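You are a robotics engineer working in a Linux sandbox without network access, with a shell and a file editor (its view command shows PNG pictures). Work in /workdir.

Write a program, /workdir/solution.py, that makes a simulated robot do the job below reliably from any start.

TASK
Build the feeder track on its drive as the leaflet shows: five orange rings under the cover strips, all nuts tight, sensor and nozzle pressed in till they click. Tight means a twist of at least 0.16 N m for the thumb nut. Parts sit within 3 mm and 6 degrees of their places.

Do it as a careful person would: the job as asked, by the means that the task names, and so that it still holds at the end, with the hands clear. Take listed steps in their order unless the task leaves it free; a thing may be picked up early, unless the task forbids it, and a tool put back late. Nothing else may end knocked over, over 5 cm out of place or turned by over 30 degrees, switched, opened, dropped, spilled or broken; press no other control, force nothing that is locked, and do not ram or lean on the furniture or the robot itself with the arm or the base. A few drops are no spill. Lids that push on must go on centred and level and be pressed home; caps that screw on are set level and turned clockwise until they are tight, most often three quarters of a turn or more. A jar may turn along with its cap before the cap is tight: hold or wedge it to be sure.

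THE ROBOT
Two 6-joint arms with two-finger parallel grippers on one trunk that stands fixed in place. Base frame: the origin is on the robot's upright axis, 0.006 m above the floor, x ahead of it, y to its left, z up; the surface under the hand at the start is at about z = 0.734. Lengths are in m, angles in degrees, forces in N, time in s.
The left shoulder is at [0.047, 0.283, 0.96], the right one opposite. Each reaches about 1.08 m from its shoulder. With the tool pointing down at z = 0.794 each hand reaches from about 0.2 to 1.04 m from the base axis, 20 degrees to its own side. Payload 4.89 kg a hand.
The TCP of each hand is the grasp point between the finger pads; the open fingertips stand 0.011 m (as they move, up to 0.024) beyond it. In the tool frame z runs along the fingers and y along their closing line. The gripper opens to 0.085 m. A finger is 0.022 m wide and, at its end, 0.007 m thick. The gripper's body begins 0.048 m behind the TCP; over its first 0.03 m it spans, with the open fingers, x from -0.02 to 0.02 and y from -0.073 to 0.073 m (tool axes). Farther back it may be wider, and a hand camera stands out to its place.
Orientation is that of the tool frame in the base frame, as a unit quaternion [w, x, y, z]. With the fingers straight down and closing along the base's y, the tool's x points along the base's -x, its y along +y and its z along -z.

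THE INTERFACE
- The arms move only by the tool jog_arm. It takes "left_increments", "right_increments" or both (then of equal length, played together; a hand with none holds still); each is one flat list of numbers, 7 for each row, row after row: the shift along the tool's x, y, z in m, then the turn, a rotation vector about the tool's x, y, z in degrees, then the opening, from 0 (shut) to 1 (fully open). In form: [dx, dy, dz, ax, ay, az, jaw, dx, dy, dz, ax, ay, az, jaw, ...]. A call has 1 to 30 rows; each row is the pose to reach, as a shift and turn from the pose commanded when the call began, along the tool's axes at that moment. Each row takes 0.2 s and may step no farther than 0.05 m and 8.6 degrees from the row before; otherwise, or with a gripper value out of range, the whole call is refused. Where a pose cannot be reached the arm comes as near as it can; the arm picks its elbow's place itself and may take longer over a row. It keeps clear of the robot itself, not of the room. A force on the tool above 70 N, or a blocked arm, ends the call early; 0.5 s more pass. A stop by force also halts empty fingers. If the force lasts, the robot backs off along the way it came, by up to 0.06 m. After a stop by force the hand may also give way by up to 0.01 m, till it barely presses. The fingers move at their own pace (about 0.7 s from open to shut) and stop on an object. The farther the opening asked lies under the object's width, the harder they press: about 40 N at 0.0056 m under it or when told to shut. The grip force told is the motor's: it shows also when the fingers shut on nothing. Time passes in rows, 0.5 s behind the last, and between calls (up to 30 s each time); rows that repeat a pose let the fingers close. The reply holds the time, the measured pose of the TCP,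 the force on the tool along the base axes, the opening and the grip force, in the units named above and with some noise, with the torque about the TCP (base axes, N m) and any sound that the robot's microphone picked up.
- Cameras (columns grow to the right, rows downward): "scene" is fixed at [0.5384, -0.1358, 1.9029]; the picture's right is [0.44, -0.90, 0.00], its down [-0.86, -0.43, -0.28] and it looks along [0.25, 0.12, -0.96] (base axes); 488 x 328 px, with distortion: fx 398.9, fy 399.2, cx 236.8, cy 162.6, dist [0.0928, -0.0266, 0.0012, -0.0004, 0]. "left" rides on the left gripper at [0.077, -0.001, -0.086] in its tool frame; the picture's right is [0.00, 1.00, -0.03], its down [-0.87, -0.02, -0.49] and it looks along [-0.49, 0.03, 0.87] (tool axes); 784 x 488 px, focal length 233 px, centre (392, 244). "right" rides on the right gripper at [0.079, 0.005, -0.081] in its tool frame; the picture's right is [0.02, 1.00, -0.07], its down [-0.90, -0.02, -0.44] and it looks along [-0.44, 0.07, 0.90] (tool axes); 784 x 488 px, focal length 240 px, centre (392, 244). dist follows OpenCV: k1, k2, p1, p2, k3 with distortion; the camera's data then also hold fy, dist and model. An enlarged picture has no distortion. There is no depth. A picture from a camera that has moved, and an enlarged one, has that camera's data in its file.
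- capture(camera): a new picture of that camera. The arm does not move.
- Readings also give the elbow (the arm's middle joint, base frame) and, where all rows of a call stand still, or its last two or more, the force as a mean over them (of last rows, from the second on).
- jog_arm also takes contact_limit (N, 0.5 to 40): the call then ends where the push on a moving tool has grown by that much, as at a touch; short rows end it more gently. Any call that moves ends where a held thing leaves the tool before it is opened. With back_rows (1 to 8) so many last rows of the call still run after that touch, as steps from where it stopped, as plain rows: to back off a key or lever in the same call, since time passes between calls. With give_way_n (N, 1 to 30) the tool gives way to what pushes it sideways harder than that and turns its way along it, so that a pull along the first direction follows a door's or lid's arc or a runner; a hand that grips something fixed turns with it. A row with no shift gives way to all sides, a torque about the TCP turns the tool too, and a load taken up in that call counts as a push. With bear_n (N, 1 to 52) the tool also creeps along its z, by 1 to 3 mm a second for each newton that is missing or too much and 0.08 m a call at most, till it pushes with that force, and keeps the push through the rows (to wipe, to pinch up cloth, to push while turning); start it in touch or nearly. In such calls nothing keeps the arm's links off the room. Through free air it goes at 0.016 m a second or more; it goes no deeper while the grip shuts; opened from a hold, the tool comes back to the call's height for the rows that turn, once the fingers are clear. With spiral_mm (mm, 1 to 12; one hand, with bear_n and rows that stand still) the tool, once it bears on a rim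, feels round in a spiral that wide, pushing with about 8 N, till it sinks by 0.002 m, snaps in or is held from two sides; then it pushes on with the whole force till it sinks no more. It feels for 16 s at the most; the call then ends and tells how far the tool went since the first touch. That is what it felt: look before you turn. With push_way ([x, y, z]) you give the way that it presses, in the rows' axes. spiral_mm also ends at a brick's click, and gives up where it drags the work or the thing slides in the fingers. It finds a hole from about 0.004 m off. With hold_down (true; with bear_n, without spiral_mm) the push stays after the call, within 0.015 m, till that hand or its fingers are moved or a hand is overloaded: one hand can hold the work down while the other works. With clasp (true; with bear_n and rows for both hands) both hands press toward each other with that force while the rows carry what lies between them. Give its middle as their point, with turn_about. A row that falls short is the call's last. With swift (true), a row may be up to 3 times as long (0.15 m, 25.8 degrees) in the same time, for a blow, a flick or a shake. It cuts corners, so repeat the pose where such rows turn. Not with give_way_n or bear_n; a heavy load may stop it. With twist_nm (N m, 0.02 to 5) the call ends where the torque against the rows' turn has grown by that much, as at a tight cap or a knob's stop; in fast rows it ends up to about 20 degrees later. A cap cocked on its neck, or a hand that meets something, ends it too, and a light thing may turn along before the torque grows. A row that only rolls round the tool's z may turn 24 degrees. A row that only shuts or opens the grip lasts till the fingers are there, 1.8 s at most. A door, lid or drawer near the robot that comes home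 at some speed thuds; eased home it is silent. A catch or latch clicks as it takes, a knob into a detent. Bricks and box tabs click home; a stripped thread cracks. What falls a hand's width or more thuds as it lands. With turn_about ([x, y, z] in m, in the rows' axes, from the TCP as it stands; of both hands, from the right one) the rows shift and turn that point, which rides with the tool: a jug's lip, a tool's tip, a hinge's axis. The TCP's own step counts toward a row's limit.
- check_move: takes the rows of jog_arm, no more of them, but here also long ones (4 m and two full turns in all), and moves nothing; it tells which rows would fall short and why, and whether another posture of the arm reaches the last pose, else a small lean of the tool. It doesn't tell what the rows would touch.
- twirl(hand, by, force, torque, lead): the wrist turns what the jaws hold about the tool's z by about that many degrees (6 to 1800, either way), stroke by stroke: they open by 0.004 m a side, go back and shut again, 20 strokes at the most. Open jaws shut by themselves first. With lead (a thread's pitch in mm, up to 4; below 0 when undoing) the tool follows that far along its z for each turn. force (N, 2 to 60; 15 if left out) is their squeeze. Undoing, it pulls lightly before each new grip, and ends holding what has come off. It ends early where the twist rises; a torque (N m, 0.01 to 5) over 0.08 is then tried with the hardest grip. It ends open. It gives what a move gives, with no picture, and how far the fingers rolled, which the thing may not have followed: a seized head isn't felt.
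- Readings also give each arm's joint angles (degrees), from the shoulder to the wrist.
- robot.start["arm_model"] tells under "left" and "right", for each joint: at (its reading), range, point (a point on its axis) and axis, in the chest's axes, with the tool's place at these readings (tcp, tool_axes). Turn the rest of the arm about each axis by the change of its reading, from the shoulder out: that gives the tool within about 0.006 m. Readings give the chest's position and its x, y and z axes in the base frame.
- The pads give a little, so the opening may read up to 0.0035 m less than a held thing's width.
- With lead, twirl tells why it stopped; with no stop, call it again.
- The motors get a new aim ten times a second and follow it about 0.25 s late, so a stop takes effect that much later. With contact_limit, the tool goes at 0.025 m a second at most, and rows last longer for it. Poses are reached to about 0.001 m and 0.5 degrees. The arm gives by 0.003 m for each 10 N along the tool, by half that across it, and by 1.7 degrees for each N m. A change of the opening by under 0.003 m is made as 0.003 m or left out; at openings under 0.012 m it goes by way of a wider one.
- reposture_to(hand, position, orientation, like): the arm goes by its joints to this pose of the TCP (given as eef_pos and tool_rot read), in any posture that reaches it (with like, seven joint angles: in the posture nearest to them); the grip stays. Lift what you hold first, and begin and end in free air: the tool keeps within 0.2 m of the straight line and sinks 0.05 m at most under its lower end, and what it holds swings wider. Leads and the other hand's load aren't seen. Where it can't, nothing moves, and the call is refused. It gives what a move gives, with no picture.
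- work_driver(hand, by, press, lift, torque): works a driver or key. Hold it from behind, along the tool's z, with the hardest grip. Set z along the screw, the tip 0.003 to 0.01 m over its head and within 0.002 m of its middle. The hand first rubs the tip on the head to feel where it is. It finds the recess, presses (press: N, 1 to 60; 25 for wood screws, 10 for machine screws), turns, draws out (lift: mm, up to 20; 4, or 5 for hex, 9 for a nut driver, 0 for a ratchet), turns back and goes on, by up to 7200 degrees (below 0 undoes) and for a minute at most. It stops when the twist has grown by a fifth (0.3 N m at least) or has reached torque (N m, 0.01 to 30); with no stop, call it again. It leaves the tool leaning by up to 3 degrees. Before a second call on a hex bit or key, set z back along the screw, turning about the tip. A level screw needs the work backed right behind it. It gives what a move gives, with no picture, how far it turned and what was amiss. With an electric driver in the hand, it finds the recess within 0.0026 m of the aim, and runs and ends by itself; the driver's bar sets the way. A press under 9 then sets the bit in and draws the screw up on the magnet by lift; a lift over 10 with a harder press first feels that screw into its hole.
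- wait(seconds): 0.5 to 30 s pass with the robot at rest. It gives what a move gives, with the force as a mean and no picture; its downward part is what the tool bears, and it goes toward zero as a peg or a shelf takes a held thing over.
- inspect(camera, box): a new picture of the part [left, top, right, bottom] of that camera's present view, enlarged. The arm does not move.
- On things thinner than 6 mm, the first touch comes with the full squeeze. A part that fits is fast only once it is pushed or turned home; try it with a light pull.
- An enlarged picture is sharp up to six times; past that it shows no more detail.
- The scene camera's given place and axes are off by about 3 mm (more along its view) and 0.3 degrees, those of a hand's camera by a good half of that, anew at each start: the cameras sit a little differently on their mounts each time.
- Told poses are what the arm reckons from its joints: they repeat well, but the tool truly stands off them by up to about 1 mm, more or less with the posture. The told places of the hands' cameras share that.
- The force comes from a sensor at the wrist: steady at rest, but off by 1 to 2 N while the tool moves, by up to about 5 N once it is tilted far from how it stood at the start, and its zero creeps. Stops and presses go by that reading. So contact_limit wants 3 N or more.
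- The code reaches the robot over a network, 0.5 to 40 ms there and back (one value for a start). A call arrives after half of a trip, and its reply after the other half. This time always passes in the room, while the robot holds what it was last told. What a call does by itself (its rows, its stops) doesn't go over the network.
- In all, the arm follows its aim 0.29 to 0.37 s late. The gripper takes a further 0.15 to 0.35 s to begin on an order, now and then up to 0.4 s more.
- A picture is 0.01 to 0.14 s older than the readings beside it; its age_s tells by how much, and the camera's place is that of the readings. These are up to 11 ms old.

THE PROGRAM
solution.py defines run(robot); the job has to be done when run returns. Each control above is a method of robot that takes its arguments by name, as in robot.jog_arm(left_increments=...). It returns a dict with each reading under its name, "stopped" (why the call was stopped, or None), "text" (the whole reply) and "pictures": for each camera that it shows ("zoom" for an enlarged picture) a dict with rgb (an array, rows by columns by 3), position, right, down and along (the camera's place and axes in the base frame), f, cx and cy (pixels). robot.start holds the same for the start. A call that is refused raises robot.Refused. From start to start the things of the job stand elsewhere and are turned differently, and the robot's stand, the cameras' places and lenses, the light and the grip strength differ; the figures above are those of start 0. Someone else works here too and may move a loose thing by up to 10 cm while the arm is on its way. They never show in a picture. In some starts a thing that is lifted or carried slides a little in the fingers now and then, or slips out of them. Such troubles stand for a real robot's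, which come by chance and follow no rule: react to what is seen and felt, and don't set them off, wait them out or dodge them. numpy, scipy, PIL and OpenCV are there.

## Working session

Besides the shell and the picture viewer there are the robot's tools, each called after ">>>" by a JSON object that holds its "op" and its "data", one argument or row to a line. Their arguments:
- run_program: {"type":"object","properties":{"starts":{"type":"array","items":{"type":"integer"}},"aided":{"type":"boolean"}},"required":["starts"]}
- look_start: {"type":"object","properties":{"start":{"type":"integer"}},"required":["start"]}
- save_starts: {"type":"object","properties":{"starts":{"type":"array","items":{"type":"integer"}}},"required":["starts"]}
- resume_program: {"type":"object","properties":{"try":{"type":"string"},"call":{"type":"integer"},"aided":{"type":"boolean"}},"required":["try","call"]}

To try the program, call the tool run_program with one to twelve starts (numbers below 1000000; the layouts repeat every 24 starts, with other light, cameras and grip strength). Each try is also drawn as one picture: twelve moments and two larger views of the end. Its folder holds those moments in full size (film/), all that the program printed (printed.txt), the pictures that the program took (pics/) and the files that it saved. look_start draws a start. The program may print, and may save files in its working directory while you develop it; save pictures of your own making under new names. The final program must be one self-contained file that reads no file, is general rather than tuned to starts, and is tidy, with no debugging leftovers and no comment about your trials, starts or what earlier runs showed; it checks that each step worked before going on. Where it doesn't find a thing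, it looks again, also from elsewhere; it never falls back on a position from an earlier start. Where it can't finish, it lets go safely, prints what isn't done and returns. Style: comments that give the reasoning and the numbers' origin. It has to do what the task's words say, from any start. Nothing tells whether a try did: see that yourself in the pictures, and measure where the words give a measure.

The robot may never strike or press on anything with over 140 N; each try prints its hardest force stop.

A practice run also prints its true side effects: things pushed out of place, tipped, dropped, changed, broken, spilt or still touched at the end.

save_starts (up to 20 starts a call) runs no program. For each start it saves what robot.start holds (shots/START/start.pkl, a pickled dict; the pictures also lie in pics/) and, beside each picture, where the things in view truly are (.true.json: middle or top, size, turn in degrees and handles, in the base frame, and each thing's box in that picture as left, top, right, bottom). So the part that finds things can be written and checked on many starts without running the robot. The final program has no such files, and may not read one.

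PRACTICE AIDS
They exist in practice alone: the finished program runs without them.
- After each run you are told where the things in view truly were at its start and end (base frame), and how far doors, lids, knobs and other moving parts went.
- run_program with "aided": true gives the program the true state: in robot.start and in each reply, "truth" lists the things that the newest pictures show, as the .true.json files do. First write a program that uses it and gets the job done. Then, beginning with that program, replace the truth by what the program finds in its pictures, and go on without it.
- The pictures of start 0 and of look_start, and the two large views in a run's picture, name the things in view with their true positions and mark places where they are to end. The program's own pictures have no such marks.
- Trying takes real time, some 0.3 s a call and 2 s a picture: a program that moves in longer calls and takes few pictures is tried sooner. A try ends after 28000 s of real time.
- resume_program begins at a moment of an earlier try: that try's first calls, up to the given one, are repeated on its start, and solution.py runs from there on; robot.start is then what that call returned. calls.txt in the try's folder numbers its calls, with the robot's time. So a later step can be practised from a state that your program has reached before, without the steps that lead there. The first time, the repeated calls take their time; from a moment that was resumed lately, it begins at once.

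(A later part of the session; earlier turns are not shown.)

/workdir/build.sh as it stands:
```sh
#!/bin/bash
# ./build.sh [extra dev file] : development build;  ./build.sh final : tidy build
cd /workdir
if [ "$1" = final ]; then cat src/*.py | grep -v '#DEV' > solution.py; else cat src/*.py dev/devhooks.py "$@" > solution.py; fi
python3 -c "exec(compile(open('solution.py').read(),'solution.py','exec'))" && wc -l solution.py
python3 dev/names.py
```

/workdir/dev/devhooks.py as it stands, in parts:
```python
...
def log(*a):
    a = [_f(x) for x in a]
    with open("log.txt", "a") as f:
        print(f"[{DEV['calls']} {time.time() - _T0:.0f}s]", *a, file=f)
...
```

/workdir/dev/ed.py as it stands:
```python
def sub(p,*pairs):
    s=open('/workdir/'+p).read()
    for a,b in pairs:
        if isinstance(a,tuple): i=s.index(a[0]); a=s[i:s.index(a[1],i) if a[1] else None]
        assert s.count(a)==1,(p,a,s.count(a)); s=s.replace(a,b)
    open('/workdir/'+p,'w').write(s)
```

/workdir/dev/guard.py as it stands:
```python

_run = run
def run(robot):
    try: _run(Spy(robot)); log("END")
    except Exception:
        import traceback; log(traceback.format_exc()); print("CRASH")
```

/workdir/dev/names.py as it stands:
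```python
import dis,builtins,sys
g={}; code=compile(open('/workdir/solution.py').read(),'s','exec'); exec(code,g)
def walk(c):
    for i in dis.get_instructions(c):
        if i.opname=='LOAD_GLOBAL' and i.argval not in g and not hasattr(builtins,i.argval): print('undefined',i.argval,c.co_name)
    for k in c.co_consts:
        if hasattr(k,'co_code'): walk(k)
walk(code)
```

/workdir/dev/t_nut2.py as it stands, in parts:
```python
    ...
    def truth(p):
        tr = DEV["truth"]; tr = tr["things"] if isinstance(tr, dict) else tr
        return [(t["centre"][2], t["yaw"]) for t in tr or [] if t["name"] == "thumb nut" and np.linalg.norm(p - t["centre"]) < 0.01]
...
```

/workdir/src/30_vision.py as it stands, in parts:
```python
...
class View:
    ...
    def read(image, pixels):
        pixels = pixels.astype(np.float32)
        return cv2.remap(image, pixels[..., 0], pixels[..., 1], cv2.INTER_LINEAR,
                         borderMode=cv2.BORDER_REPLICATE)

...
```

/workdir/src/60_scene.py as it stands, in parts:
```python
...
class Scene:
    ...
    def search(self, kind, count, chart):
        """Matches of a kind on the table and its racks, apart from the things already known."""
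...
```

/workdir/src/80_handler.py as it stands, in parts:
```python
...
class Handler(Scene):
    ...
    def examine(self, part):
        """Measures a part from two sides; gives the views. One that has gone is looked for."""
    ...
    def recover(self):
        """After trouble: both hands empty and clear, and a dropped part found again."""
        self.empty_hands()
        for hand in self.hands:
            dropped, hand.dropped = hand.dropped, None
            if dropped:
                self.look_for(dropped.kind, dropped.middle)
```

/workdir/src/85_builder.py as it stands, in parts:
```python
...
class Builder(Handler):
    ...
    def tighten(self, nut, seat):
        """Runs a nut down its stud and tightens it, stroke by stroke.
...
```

```bash
cd /workdir; df -h /workdir /tmp | tail -2; free -m | head -2; S=$(grep "=== step 15" runs/026_start59/log.txt | head -1 | sed -E 's/\[([0-9]+).*/\1/'); echo $S; echo "BLOB = '$(base64 -w0 runs/026_start59/state_0$S.pkl)'" > /tmp/blob.py; ./build.sh /tmp/blob.py dev/t_nut2.py dev/guard.py
```

```text
/dev/vda        252G  6.8G   75G   9% /
/dev/vda        252G  6.8G   75G   9% /
               total        used        free      shared  buff/cache   available
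Mem:            3984         310        3713          13         170        3674
644
2325 solution.py
```

>>> {"op": "resume_program", "data": {
  "try": "026_start59",
  "call": 644,
  "aided": true
}}

```text
start 59: the program ran to its end; ended at 1390 s after 2 calls; force stops 0; side effects: none; picture: runs/028_start59/film.png
truly, at the start (base frame, m): track bed middle [1.01, 0.229, 0.759], turned 100.0 degrees; guide rail middle [0.939, 0.2, 0.759], turned 99.0 degrees; cover strip middle [0.675, 0.263, 0.75], turned 71.0 degrees; guide rail middle [0.903, 0.214, 0.759], turned 93.0 degrees; cover strip middle [0.82, 0.18, 0.764], turned 133.0 degrees; stop block middle [0.766, -0.011, 0.756], turned 41.0 degrees; air block middle [0.62, -0.378, 0.756], turned -47.0 degrees; trial ring middle [0.835, -0.254, 0.758], turned -114.0 degrees; trial ring middle [0.83, -0.311, 0.758], turned 83.0 degrees; trial ring middle [0.818, -0.366, 0.758], turned 100.0 degrees; trial ring middle [0.816, -0.412, 0.758], turned -83.0 degrees; trial ring middle [0.811, -0.467, 0.758], turned 88.0 degrees; queue sensor middle [0.737, -0.258, 0.749], turned -123.0 degrees; blast nozzle middle [1.015, -0.399, 0.749], turned 90.0 degrees; thumb nut middle [0.632, -0.318, 0.749], turned 8.0 degrees; thumb nut middle [0.68, -0.474, 0.749], turned -41.0 degrees
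truly, at the end (base frame, m): track bed middle [0.847, -0.05, 0.822], turned 87.0 degrees; guide rail middle [0.87, -0.051, 0.83], turned 87.0 degrees; cover strip middle [0.827, -0.049, 0.843], turned -93.0 degrees; guide rail middle [0.825, -0.049, 0.83], turned -93.0 degrees; cover strip middle [0.868, -0.051, 0.843], turned 87.0 degrees; stop block middle [0.842, -0.142, 0.832], turned -93.0 degrees; air block middle [0.851, 0.042, 0.832], turned -93.0 degrees; trial ring middle [0.844, -0.115, 0.829], turned -120.0 degrees; trial ring middle [0.846, -0.083, 0.829], turned 84.0 degrees; trial ring middle [0.847, -0.049, 0.829], turned 95.0 degrees; trial ring middle [0.849, -0.017, 0.829], turned -89.0 degrees; trial ring middle [0.85, 0.015, 0.829], turned 89.0 degrees; queue sensor middle [0.737, -0.258, 0.749], turned -123.0 degrees; blast nozzle middle [1.015, -0.399, 0.749], turned 90.0 degrees; thumb nut middle [0.872, -0.002, 0.846], turned 35.0 degrees; thumb nut middle [0.822, -0.098, 0.846], turned -40.0 degrees
CRASH
```

```bash
cd /workdir && R=$(ls -d runs/*_start59 | tail -1); echo $R; cut -c1-170 $R/log.txt | tail -30
```

```text
runs/028_start59
[646 925s] before []
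[646 925s] Traceback (most recent call last):
  File "solution.py", line 2323, in run
    try: _run(Spy(robot)); log("END")
         ~~~~^^^^^^^^^^^^
  File "solution.py", line 2308, in run
    T = stroke[len(stroke) // 2]; h.jaw = open_for(width)
        ~~~~~~^^^^^^^^^^^^^^^^^^
IndexError: list index out of range
```

```bash
cd /workdir && python3 - <<'E'
exec(open('/workdir/dev/ed.py').read())
sub('dev/t_nut2.py',('''        T = stroke[len''','''        if not stroke:
            for _ in range(3):
                job.examine(nut); log("leaning", truth(nut.middle))
                try: job.tighten(nut, seat)
                except Trouble as t: log(t); job.recover()
            job.examine(nut); log("leaning", truth(nut.middle))
            continue
        T = stroke[len'''))
E
./build.sh /tmp/blob.py dev/t_nut2.py dev/guard.py
```

```text
2332 solution.py
```

>>> {"op": "resume_program", "data": {
  "try": "026_start59",
  "call": 644,
  "aided": true
}}

```text
start 59: the program ran to its end; ended at 1620 s after 76 calls; force stops 0; side effects: none; picture: runs/029_start59/film.png
truly, at the start (base frame, m): track bed middle [1.01, 0.229, 0.759], turned 100.0 degrees; guide rail middle [0.939, 0.2, 0.759], turned 99.0 degrees; cover strip middle [0.675, 0.263, 0.75], turned 71.0 degrees; guide rail middle [0.903, 0.214, 0.759], turned 93.0 degrees; cover strip middle [0.82, 0.18, 0.764], turned 133.0 degrees; stop block middle [0.766, -0.011, 0.756], turned 41.0 degrees; air block middle [0.62, -0.378, 0.756], turned -47.0 degrees; trial ring middle [0.835, -0.254, 0.758], turned -114.0 degrees; trial ring middle [0.83, -0.311, 0.758], turned 83.0 degrees; trial ring middle [0.818, -0.366, 0.758], turned 100.0 degrees; trial ring middle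 [0.816, -0.412, 0.758], turned -83.0 degrees; trial ring middle [0.811, -0.467, 0.758], turned 88.0 degrees; queue sensor middle [0.737, -0.258, 0.749], turned -123.0 degrees; blast nozzle middle [1.015, -0.399, 0.749], turned 90.0 degrees; thumb nut middle [0.632, -0.318, 0.749], turned 8.0 degrees; thumb nut middle [0.68, -0.474, 0.749], turned -41.0 degrees
truly, at the end (base frame, m): track bed middle [0.847, -0.05, 0.822], turned 87.0 degrees; guide rail middle [0.87, -0.051, 0.83], turned 87.0 degrees; cover strip middle [0.827, -0.049, 0.843], turned -93.0 degrees; guide rail middle [0.825, -0.049, 0.83], turned -93.0 degrees; cover strip middle [0.868, -0.051, 0.843], turned 87.0 degrees; stop block middle [0.842, -0.142, 0.832], turned -93.0 degrees; air block middle [0.851, 0.042, 0.832], turned -93.0 degrees; trial ring middle [0.844, -0.115, 0.829], turned -120.0 degrees; trial ring middle [0.846, -0.083, 0.829], turned 84.0 degrees; trial ring middle [0.847, -0.049, 0.829], turned 95.0 degrees; trial ring middle [0.849, -0.017, 0.829], turned -89.0 degrees; trial ring middle [0.85, 0.015, 0.829], turned 89.0 degrees; queue sensor middle [0.737, -0.258, 0.749], turned -123.0 degrees; blast nozzle middle [1.015, -0.399, 0.749], turned 90.0 degrees; thumb nut middle [0.872, -0.002, 0.846], turned 21.0 degrees; thumb nut middle [0.822, -0.098, 0.846], turned -41.0 degrees
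```

```bash
cd /workdir && R=$(ls -d runs/*_start59 | tail -1); echo $R; grep -v examine $R/log.txt | cut -c1-150 | tail -40
```

```text
runs/029_start59
[646 2s] before []
[650 5s] leaning [[0.846, 35.0]]
[650 5s] stroke 168 right 14
[655 49s]   stroke 0.18 [-1.3 -1.  -0.2] None
[659 64s]   proof True 1.3591 -0.19
[660 97s]   after 0.12 None
[666 105s] leaning [[0.846, 28.0]]
[666 105s] stroke 168 right 14
[672 148s]   stroke 0.29 [0.8 0.3 0. ] stopped in row 25 (right hand): the torque grew by the amount asked; the commanded pose is now the measured one
[676 161s]   proof True 0.6805 -0.24
[677 186s]   after 0.22 None
[683 196s] leaning [[0.846, 24.0]]
[683 196s] stroke 168 right 14
[689 222s]   stroke 0.25 [-0.4  2.1  0.7] stopped in row 10 (right hand): the torque grew by the amount asked; the commanded pose is now the measured 
[693 234s]   proof True 1.1966 -0.32
[694 262s]   after 0.26 None
[700 270s] leaning [[0.846, 21.0]]
[702 272s] before [[0.846, -40.0]]
[705 300s] 0.16 : 0.0; strokes: 2; stopped: the twist at the wrist rose to the torque asked for
[706 301s]     [[0.846, -38.0]]
[708 328s] 0.2 : 0.0; strokes: 2; stopped: the twist at the wrist rose to the torque asked for
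[709 328s]     [[0.846, -32.0]]
[711 357s] 0.25 : 1.0; strokes: 2; stopped: the twist at the wrist rose to the torque asked for
[712 358s]     [[0.846, -33.0]]
[714 391s] 0.3 : 120.0; strokes: 2
[715 391s]     [[0.846, -38.0]]
[717 438s] 0.4 : 120.0; strokes: 3
[718 439s]     [[0.846, -41.0]]
[720 441s] END
```

```bash
cd /workdir && cat > dev/misfits.py <<'E'
import sys,re,glob,collections
import numpy as np
M=collections.defaultdict(list)
for d in sorted(sum((glob.glob(f'/workdir/runs/{a}_*') for a in sys.argv[1:]),[])):
    last={}
    for l in open(d+'/log.txt'):
        w=l.split()
        if len(w)>3 and w[2]=='===': step=' '.join(w[5:])
        if len(w)>3 and w[2]=='examine': kind=w[3]; sc=max(map(float,re.search(r'\] examine \w+ \[([^\]]*)\]',l).group(1).split(',')))
        if len(w)>3 and w[2]=='misfit': last[step]=(kind,[float(x) for x in w[3:6]]+[sc])
    for k,v in last.values(): M[k].append(v)
for k,v in M.items():
    v=np.array(v); print(k,len(v),'aside',np.round(np.percentile(v[:,0],[50,90,100]),1),'above',np.round(np.percentile(v[:,1],[0,50,100]),1),'deg',np.round(v[:,2].max(),1),'score',np.round(np.percentile(v[:,3],[0,10,50]),2))
E
python3 dev/misfits.py 023 026; ls runs/026_start59 | grep -v -E "^(d0|state_|map|views)"; cat runs/026_start59/printed.txt | head -3
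```

```text
bed 15 aside [0.6 0.8 0.9] above [0.2 0.4 0.9] deg 0.9 score [0.87 0.87 0.89]
rail 30 aside [0.4 0.8 1.1] above [-0.6 -0.   0.8] deg 1.1 score [0.86 0.87 0.89]
stop 15 aside [0.5 0.9 0.9] above [-0.6 -0.2  0.9] deg 0.6 score [0.87 0.89 0.91]
ring 75 aside [0.5 0.8 1.2] above [-0.6  0.   0.6] deg 0.0 score [0.88 0.91 0.93]
air 15 aside [0.4 0.8 1.2] above [-0.2  0.   0.8] deg 0.9 score [0.81 0.82 0.86]
strip 28 aside [0.5 0.8 1.1] above [-0.4 -0.1  0.8] deg 1.3 score [0.83 0.86 0.89]
nut 52 aside [0.3 0.6 0.9] above [-0.6  0.1  1.5] deg 0.0 score [0.82 0.84 0.86]
nozzle 12 aside [0.3 0.5 1.2] above [-0.7 -0.1  0.7] deg 0.0 score [0.65 0.68 0.86]
sensor 12 aside [0.3 0.5 0.6] above [-0.3 -0.   0.4] deg 0.0 score [0.74 0.75 0.78]
calls.txt
film
film.png
log.txt
pics
printed.txt
replies.txt
solution.py
thumb nut 1: a part slipped out of the fingers
nozzle: the part has been moved
nozzle: the part was not where it had been
```

```bash
cd /workdir && grep -E "examine" runs/02[36]_*/log.txt | python3 -c "
import sys,re
for l in sys.stdin:
    m=re.search(r'(\d+)_start(\d+)/log.txt:\[(\d+) .*examine (\w+) \[([^\]]*)\].*tilt (\S+) (err.*|\(.*)',l)
    s=[float(x) for x in m.group(5).split(',')]
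    if max(s)<0.74 and not(m.group(2)=='35' and max(s)<.4) and m.group(1)+m.group(2)!='02351': print(*m.groups()[:4],[round(x,2) for x in s],m.group(6),m.group(7))
"
```

```text
023 48 868 sensor [0.69, 0.69, 0.7] 92.9 err [-0.4  0.1  0.2] tilt 94
023 48 890 sensor [0.72] 0.7 err [-0.7  0.6  0.5] tilt 0
023 49 708 sensor [0.0, 0.0, 0.0] 15.0 (far)
023 49 723 sensor [0.72] 93.0 err [ 0.4 -0.  -0.2] tilt 94
023 49 738 sensor [0.69, 0.69, 0.7] 94.1 err [ 0.6  0.1 -0.2] tilt 94
023 49 762 sensor [0.72] 0.2 err [ 0.1 -0.5  0.4] tilt 0
023 50 768 sensor [0.71] 93.5 err [ 0.9 -0.3 -0.9] tilt 94
023 50 788 sensor [0.71] 93.6 err [ 0.2 -0.  -0.9] tilt 94
023 52 84 bed [0.07, 0.19, 0.17] 1.8 err [-16.4   4.   13.4] tilt 11
023 53 156 stop [0.34, 0.34, 0.27] 0.3 (far)
023 53 866 sensor [0.68, 0.68, 0.64] 93.7 err [-0.5  0.6 -0.1] tilt 94
023 53 882 sensor [0.66, 0.66, 0.66] 93.3 err [-0.1  0.5 -0.4] tilt 94
023 53 905 sensor [0.73] 0.4 err [-0.7 -0.2 -0.7] tilt 0
023 53 916 sensor [0.74] 0.3 err [-0.6 -0.5 -0.8] tilt 0
026 51 784 sensor [0.68, 0.68, 0.69] 93.4 err [ 0.6 -0.1 -0.2] tilt 94
026 51 806 sensor [0.74] 0.8 err [ 0.4 -0.4 -0. ] tilt 0
026 54 892 sensor [0.0, 0.07, 0.02] 0.3 (far)
026 55 393 strip [0.0, 0.38, 0.35] 0.6 (far)
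026 55 737 nozzle [0.67, 0.67, 0.67] 0.9 err [ 0.2 -0.   0.5] tilt 1
026 55 756 sensor [0.72] 93.4 err [-0.7 -0.4  0. ] tilt 94
026 58 365 air [0.36, 0.36, 0.37] 2.0 (far)
026 58 825 sensor [0.67, 0.67, 0.61] 93.3 err [ 0.5  1.1 -0.7] tilt 94
026 59 734 nozzle [0.72] 93.3 err [ 0.8 -0.1 -0.7] tilt 93
026 59 744 nozzle [0.0, 0.0, 0.0] 92.9 (far)
026 59 758 nozzle [0.72] 92.8 err [-0.1 -0.  -0.4] tilt 93
026 59 796 nozzle [0.65, 0.65, 0.65] 0.1 err [ 1.   0.5 -0.2] tilt 0
026 59 824 sensor [0.73] 0.1 err [ 0.2 -1.1 -0.1] tilt 0
```

```bash
cd /workdir && python3 - <<'E'
from PIL import Image
fs=['runs/026_start58/d0825_exam_sensor.jpg','runs/023_start53/d0882_exam_sensor.jpg','runs/026_start59/d0796_exam_nozzle.jpg','runs/026_start55/d0737_exam_nozzle.jpg']
M=Image.new('RGB',(1440,720))
for k,f in enumerate(fs):
    im=Image.open(f)
    for j in range(2): M.paste(im.crop((212+784*j,64,572+784*j,424)),(360*(2*(k%2)+j),360*(k//2)))
M.save('/tmp/a.png')
E
```

```text
(no output)
```

View /tmp/a.png

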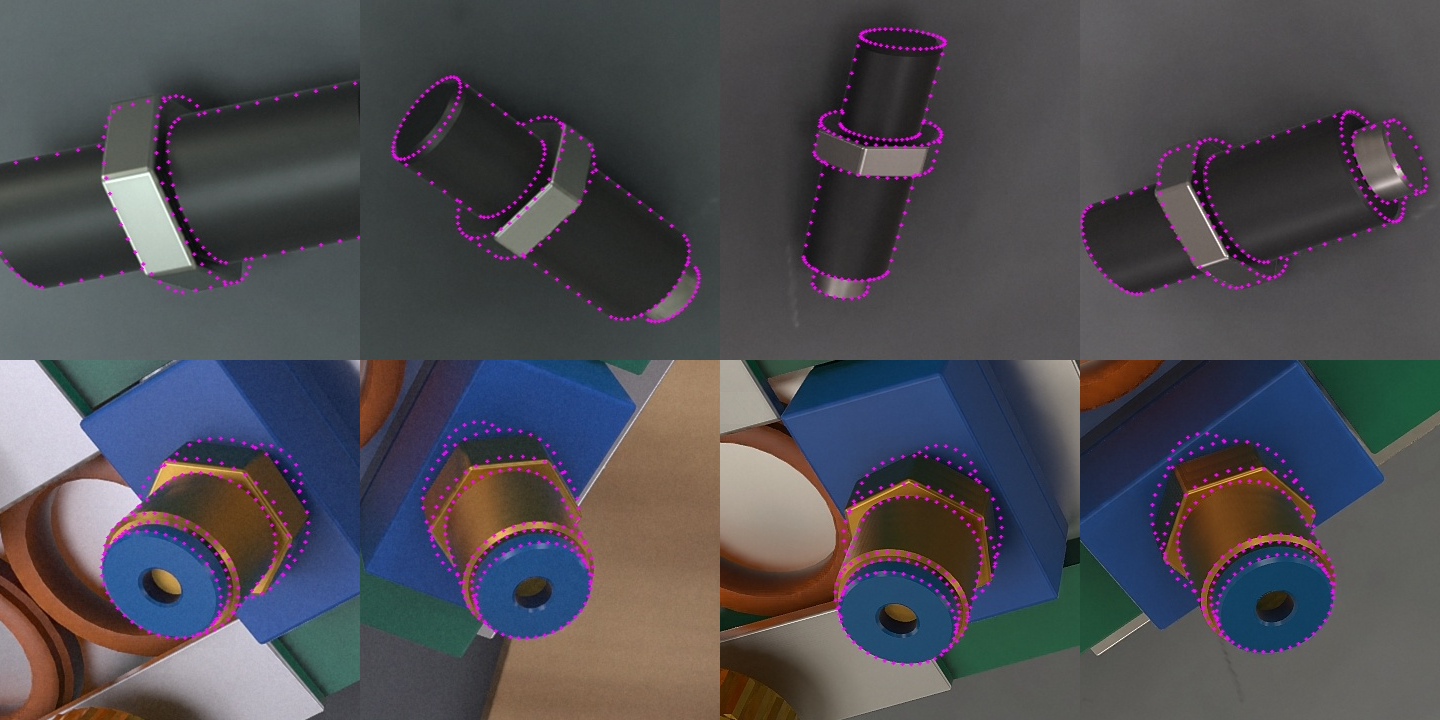

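```bash
cd /workdir && ls src dev && wc -l src/* && cat build.sh
```

```text
dev:
base0.py
det.py
devhooks.py
dims.py
draw.py
drops.py
ed.py
fingers.py
guard.py
hand0.py
lg
lib.py
mem.py
misfits.py
mk.sh
mont.py
mounts.py
names.py
nuts.py
pecks.py
plans.py
rp
t_aim.py
t_dead.py
t_leaf.py
t_nut.py
t_nut2.py
t_peck.py
t_res.py
t_run.py
t_spiral.py
t_survey.py
why.py

src:
10_geometry.py
20_shapes.py
25_parts.py
30_vision.py
35_relief.py
40_arm.py
50_survey.py
60_scene.py
70_grips.py
80_handler.py
85_builder.py
    98 src/10_geometry.py
   113 src/20_shapes.py
    95 src/25_parts.py
   301 src/30_vision.py
    50 src/35_relief.py
   269 src/40_arm.py
   297 src/50_survey.py
   243 src/60_scene.py
   214 src/70_grips.py
   235 src/80_handler.py
   303 src/85_builder.py
  2218 total
#!/bin/bash
# ./build.sh [extra dev file] : development build;  ./build.sh final : tidy build
cd /workdir
if [ "$1" = final ]; then cat src/*.py | grep -v '#DEV' > solution.py; else cat src/*.py dev/devhooks.py "$@" > solution.py; fi
python3 -c "exec(compile(open('solution.py').read(),'solution.py','exec'))" && wc -l solution.py
python3 dev/names.py
```

```bash
cd /workdir && cat src/85_builder.py
```

```text
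# ----------------------------------------------------------------------------------------------
# Building
# ----------------------------------------------------------------------------------------------

TIGHT = 0.16        # N m, as the task asks
SAFE_TWIST = 0.35   # the shut pads slip on a nut at about 0.27 N m; a stronger grip stops here


def misfit(part, seat):
    """How far a part is beside and above its seat, and by how many degrees it is turned from it."""
    x, y, z = part.middle - apply(seat, part.shape.middle)
    if KINDS[part.kind].period:
        return np.hypot(x, y), z, min(apart(part.T, T)[1] for T in twins(part.kind, seat))
    return np.hypot(x, y), z, angle(part.T[:3, 2], Z)


class Builder(Handler):
    def measure_drive(self):
        hand, views = self.hand_near(self.drive.middle), []
        for x, y in ((-0.5, 0.7), (-0.5, -0.2), (0.5, -0.2), (0.5, 0.7)):
            self.look(hand, self.drive.T[:3, 3], 0.2, self.drive.T[:3, :3] @ [x, y, -1])
            views.append(hand.view(self.drive.corners, 0.005))
        self.drive = resized(self.drive, views, (3,) + CLOSE_REACHES, (3, 3, 4, 0.01, 0.01, 1), 2)
        self.table = self.drive.corners[:, 2].min()
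        # The labels on the top plate's side, a red STOP and a blue AIR, tell its ends apart.
        labels = np.mgrid[-78:79:2, -27:28:54, -9:-1:2].reshape(3, -1).T
        labels, vote = labels[abs(labels[:, 0]) > 52] * self.scale * MM, 0
        for view in views:
            facing = labels[labels[:, 1] * (apply(inverse(self.drive.T), view.eye)[1] - labels[:, 1]) > 0]
            if len(facing):
                pixels = view.project(apply(self.drive.T, facing))[None]
                vote += view.read(view.shade("red") - view.shade("blue"), pixels)[0] @ np.sign(facing[:, 0])
        log("labels", vote)  #DEV
        if vote < 0:
            self.drive.T = self.drive.T @ turn(Z, 180)
        self.loose = [thing.at(raised(thing.T, self.table - thing.T[2, 3])) if "rack" in thing.kind
                      else Thing(thing.kind, self.scale, thing.T) for thing in self.loose]
        dev_pic("drive", views[:2], [(self.drive.shape, self.drive.T)])  #DEV
        log("drive", self.scale, mmd(self.drive.T), self.table)  #DEV

    def track_shape(self):
        """The drive with all that has been built on it."""
        shapes = [(self.drive.shape, np.eye(4))] + [(part.shape, part.T) for part in self.built]
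        return Shape([solid.moved(T) for shape, T in shapes for solid in shape.solids],
                     [hole.moved(T) for shape, T in shapes for hole in shape.holes])

    def track_pose(self, views):
        """The drive's pose as it shows in these views, with the errors of their arm and posture."""
        return fit(self.track_shape(), self.drive.T, views, CLOSE_REACHES, (1, 1, 0.6, 0.01, 0.01, 0.2))

    def sight_seat(self, step, hand, goal, hover):
        """Looks at the seat from both sides, in the very posture that is to reach it: that takes
        the arm's own errors out. Gives the change to the drive's pose."""
        aside = unit(hover[:3, 1] * [1, 1, 0]) * (hand.opening / 2 + 0.024)
        seat = apply(goal, hand.load.shape.corners * ([0.55, 1, 1] if hand.load.shape.is_long else 1))
        entry = np.c_[seat[:, :2], np.full(len(seat), self.drive.T[2, 3] + step.entry * MM)]
        # The camera of a steeply leant hand would see the seat edge-on.
        hover = raised(hover, max(entry[0, 2] + 0.065 - apply(hover, hand.mount[:3, 3])[2], 0))
        views = []
        for side in sorted((-1, 1), key=lambda side: side * aside @ (hover - hand.pose)[:3, 3]):
            self.travel(hand, self.clear_of_track(hand, shift(side * aside) @ hover))
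            views.append(hand.view(np.vstack([seat, entry]), 0.008))
            views[-1].hidden |= View.grown(views[-1].silhouette(hand.carried.outlines), 10)
        T = self.track_pose(views)
        log("track", edge_score(self.track_shape(), T, views, 0.5), mmd(inverse(self.drive.T) @ T))  #DEV
        dev_pic("guide", views, [(self.track_shape(), T)])  #DEV
        change = T @ inverse(self.drive.T)
        seen = [part.at(T @ part.T) for part in self.built]
        for block in [part for part in seen if part.kind == step.guide]:    # it has play in its socket
            others = [part for part in seen if part is not block]
            found = fit(block.shape, block.T, views, CLOSE_REACHES, (1, 1, 0.3, 0.01, 0.01, 3), blockers=others)
            log("block", edge_score(block.shape, found, views, 0.5, others), mmd(inverse(block.T) @ found))  #DEV
            change = shift((found - block.T)[:3, 3]) @ change
        return change

    def clear_of_track(self, hand, T, gap=0.009):
        relief = self.relief(0.012)
        for _ in range(2):
            T = hand.within_reach(raised(T, max(gap - relief.headroom(hand.skin(T)), 0)))
        return T

    def poses_over(self, point, hand, lean, room, *openings):
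        """The longest run of poses, 6 degrees apart and clockwise, with the fingertips at the point."""
        outward = hand.outward(point)
        middle = attitude(leaning(outward, lean), heading(outward)) @ shift(0, 0, -fingertip(openings[0]))
        poses = [shift(point) @ turn(Z, -degrees) @ middle for degrees in range(-162, 163, 6)]
        runs = itertools.groupby(poses, lambda T: room.fits(hand, T, *openings) and hand.reaches(raised(T, 0.012)))
        return max((list(run) for fits, run in runs if fits), key=len, default=[])

    def tighten(self, nut, seat):
        """Runs a nut down its stud and tightens it, stroke by stroke.

        Where no arm reaches the stud upright, the leaning hand swings round it."""
        width, room = nut.shape.size[0], Room(self, nut)
        options = [(self.poses_over(apply(seat, Z * (4.5 + 0.1 * lean) * MM), hand, lean, room, width, open_for(width)), hand, lean)
                   for lean in (0, 8, 14, 20, 28) for hand in self.hands]
        stroke, hand, lean = max(options, key=lambda o: min(len(o[0]), 40) - 0.3 * o[2] + 5 * (o[1] in self.busy))
        log("stroke", len(stroke) * 6, hand.side, lean)  #DEV
        if len(stroke) < 5:
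            raise Trouble("no hand can turn the nut")
        rows = stroke if lean else stroke[::3]      # a plain roll may go three times as fast
        back = [raised(T, 1.2 * MM) for T in rows[::-1]]    # so each stroke bears down with 3 N
        hand.jaw = open_for(width)
        self.travel(hand, hand.within_reach(raised(back[-1], 0.035)))
        hand.home_in(hand.within_reach(raised(back[-1], 0.024)))
        if hand.approach(back[-1]) > 2 * MM:
            raise Trouble("the fingers do not get round the nut")
        # Six turns bring it down onto the strip. There the pads slip before the thread can suffer.
        for _ in range(int(10 * 60 / len(stroke))):
            free = hand.moment[2]
            hand.grip(0)
            if abs(hand.opening - width) > 2 * MM:
                raise Trouble("the nut is not on its stud")
            hand.play(rows, twist_nm=SAFE_TWIST)
            twist = abs(hand.moment[2] - free)
            log("  stroke", twist, hand.force, hand.reply["stopped"])  #DEV
            hand.grip(open_for(width))
            hand.play(back[np.argmin([apart(T, hand.aim)[1] for T in back]):] + back[-1:])
            if twist > TIGHT / 2:
                break
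        # A slow stroke makes it as tight as the grip allows, and proves the twist on its way.
        slow = [about(seat[:3, 3], turn(Z, -degrees)) @ rows[0] for degrees in range(0, min(6 * len(stroke) - 6, 58), 2)]
        for _ in range(3):
            free = hand.moment[2]
            hand.grip(0)
            hand.play(slow, twist_nm=max(1.15 * TIGHT - (hand.moment[2] - free), 0.05))
            is_tight = "torque" in (hand.reply["stopped"] or "")
            log("  proof", is_tight, apart(hand.pose, rows[0])[1], hand.moment[2] - free)  #DEV
            hand.play(slow[np.argmin([apart(T, hand.aim)[1] for T in slow]):], twist_nm=SAFE_TWIST + TIGHT)
            log("  after", hand.moment[2] - free, hand.reply["stopped"])  #DEV
            hand.grip(open_for(width))
            if is_tight:
                hand.let_go()
                return
            hand.move(back[-1])
        raise Trouble("the nut does not get tight")

    def press_home(self, part):
        """Presses on a part's top with the shut fingers, ever harder, until it clicks."""
        top, room = apply(part.T, Z * part.shape.high[2]), Room(self, part)
        hands = sorted(self.hands, key=lambda hand: hand not in self.busy)
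        for lean, hand in itertools.product(range(0, 31, 2), hands):
            poses = self.poses_over(top, hand, lean, room, 0)
            if poses:
                break
        else:
            raise Trouble("no hand can press on the part")
        touch = poses[len(poses) // 2]
        hand.jaw = 0
        self.travel(hand, hand.within_reach(raised(touch, 0.015)))
        hand.home_in(hand.within_reach(raised(touch, 0.005)))
        hand.approach(raised(touch, -0.012))
        log("touch", (hand.pose - touch)[:3, 3] * 1000)  #DEV
        for push in (12, 20, 28, 36, 44, 52):       # such fits take 5 to 45 N
            hand.bear_down(push, 6)
            log("press", push, (hand.pose - touch)[:3, 3] * 1000, hand.force)  #DEV
            if self.has_clicked():
                break
        hand.move(hand.within_reach(raised(hand.aim, GIVE * push + 0.01)))
        hand.take_bearings()
        if not self.has_clicked():
            raise Trouble("the part does not click in")

    def has_clicked(self):
        return any("snap" in sound or "click" in sound for hand in self.hands for sound in hand.sounds)

    def mount(self, step, hand, goal, lift):
        """Lowers the load into its seat; where it comes to stand on the rim, it feels round for the way in."""
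        def hover():
            return self.clear_of_track(hand, raised(goal @ inverse(hand.load.T), lift + 0.011))

        change = self.sight_seat(step, hand, goal, hover())
        goal, track = change @ goal, Relief(self.table, [part.at(change @ part.T) for part in self.assembly()], 0)
        # Once its guides hold it, a part drops the rest of the way or is screwed or pressed down.
        guided = lift - 3 * MM if step.kind == "nut" or step.guide else np.clip(lift - 5 * MM, 3 * MM, 7 * MM)
        for other in self.hands:
            other.sounds.clear()
        for attempt in range(3):
            self.travel(hand, hover())
            self.measure_load(hand, refine=attempt == 0)
            tool = goal @ inverse(hand.load.T)
            if (not Posture(hand.side, tool).feasible(-3 * MM)
                    or track.headroom(apply(tool, np.vstack(hand_skin(round(hand.opening / MM))))) < -2 * MM):
                raise Trouble("the part has slid too far in the fingers")
            over = self.clear_of_track(hand, raised(tool, lift + 0.004), 0.004)
            hand.home_in(over)
            if step.kind == "ring":
                above = self.enter_channel(hand, tool)
            else:
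                hand.approach(raised(tool, lift + MM))
                above = hand.set_down(tool[2, 3])
                if guided <= above < lift + 4 * MM:
                    hand.bear_down(10, 2, spiral_mm=4)
                    above = hand.pose[2, 3] - tool[2, 3]
                    log("  spiral", hand.reply["stopped"])  #DEV
            log("lowered", above / MM, np.round((hand.pose - tool)[:2, 3] * 1000, 2), hand.force)  #DEV
            if above < guided:
                self.loose.append(hand.let_go().at(raised(goal, above) if step.kind == "nut" or step.guide else goal))
                return
            hand.move(hand.within_reach(raised(hand.aim, over[2, 3] - hand.pose[2, 3] + 0.003)), stride=0.005)
        self.failures += [tool] * 3
        raise Trouble("the part does not go down into its seat")

    def enter_channel(self, hand, tool):
        """Lowers a ring onto the rails and rubs it across them, so that it slips in between."""
        hand.approach(raised(tool, -4 * MM))
        above = hand.pose[2, 3] - tool[2, 3]
        if above > -2 * MM:
            low, across = raised(tool, above - 1.2 * MM), self.drive.T[:3, 1] * MM
            hand.play([shift(y * across) @ low for y in (0, 0, 2.2, 2.2, 0, -2.2, -2.2, 0, 0)])
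            log("  rubbed", above / MM, np.round(self.drive.T[:3, :3].T @ (hand.pose - tool)[:3, 3] / MM, 1), hand.force)  #DEV
        return above

    def choose(self, kind, seat):
        """The part to go on with: one that is on the track already, or else the nearest willing one."""
        def parts():
            return [thing for thing in self.loose if thing.kind == kind]

        if not parts():
            self.look_for(kind, self.drive.middle)
        if not parts():
            raise Trouble("the part is nowhere to be seen")
        return min(parts(), key=lambda part: (part.middle[2] < self.table + 0.06, part.troubles,
                                              np.linalg.norm(part.middle - seat[:3, 3])))

    def advance(self, step, place, stopovers_made):
        """Looks at the step's part and does what comes next for it; tells what that was."""
        part = self.choose(step.kind, self.drive.T @ place)
        lift = (step.entry - step.place[2]) * self.scale * MM
        views = self.examine(part)
        part.troubles += 1
        if part.middle[2] > self.drive.T[2, 3]:
            seat = self.track_pose(views) @ place
            aside, above, degrees = misfit(part, seat)
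            log("misfit", aside / MM, above / MM, degrees)  #DEV
            if (step.kind == "nut" or step.guide) and not part.is_fast:
                if aside < 3 * MM and above < lift - 2 * MM and degrees < 12:
                    self.tighten(part, seat) if step.kind == "nut" else self.press_home(part)
                    part.T, part.is_fast = seat, True
                    return "fastened"
            elif np.hypot(aside, above) < 2.5 * MM and degrees < 5:     # the task allows 3 mm and 6 degrees
                self.loose.remove(part)
                return "found in place"
            elif part.is_fast:
                part.is_fast = False
                raise Trouble("the part is fast but not in its place")

        seat = self.drive.T @ place
        if step.kind == "ring":     # no finger fits between the rails: it is let go as it enters them
            seat, lift = raised(seat, lift - 0.8 * MM), 0
        plan, is_direct = Planner(self, part, part.T).plan(seat, lift + 2 * MM, stopovers_made)
        if not plan:
            self.shove(part, lambda scene, T: Planner(scene, part, T).plan(seat, lift + 2 * MM, stopovers_made)[0])
            return "shoved"
        log("plan", plan.hand.side, is_direct, plan.cost, angle(plan.take[:3, 2], -Z), angle((plan.goal @ plan.hold.tool)[:3, 2], -Z))  #DEV
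        self.take(part, plan, views)
        if not is_direct:
            self.measure_load(plan.hand)
            self.put_down(plan.hand, plan.goal)
            return "set down"
        self.mount(step, plan.hand, plan.goal, lift)
        if step.kind == "ring":
            self.loose[-1].T = self.drive.T @ place
        return "mounted"

    def build(self, step):
        """Works on a step until its part is seen in its place."""
        place = shift(self.scale * MM * np.array(step.place)) @ turn(Z, step.yaw)
        done, in_trouble = collections.Counter(), False
        while not done["found in place"]:
            if done["trouble"] >= 8 or sum(done.values()) >= 24:
                raise Trouble("too many tries have failed")
            try:
                if in_trouble:
                    self.recover()
                done[self.advance(step, place, done["set down"])] += 1
                in_trouble = False
            except (Trouble, self.robot.Refused) as trouble:
                print(f"{step.name}: {trouble}")
                log("TROUBLE", trouble)  #DEV
                done["trouble"] += 1
                in_trouble = True
        self.built.append(Thing(step.kind, self.scale, place))


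def run(robot):
    job = Builder(robot)
    try:
        job.survey()
        job.measure_drive()
        for step in STEPS:
            job.build(step)
        print("The feeder track is built.")
    except (Trouble, robot.Refused) as trouble:
        print(f"Given up, as {trouble}. Not done:", ", ".join(step.name for step in STEPS[len(job.built):]))
        job.empty_hands()
    for hand in job.hands:
        try:
            job.park(hand)
        except (Trouble, robot.Refused) as trouble:
            print("Not parked:", trouble)
```

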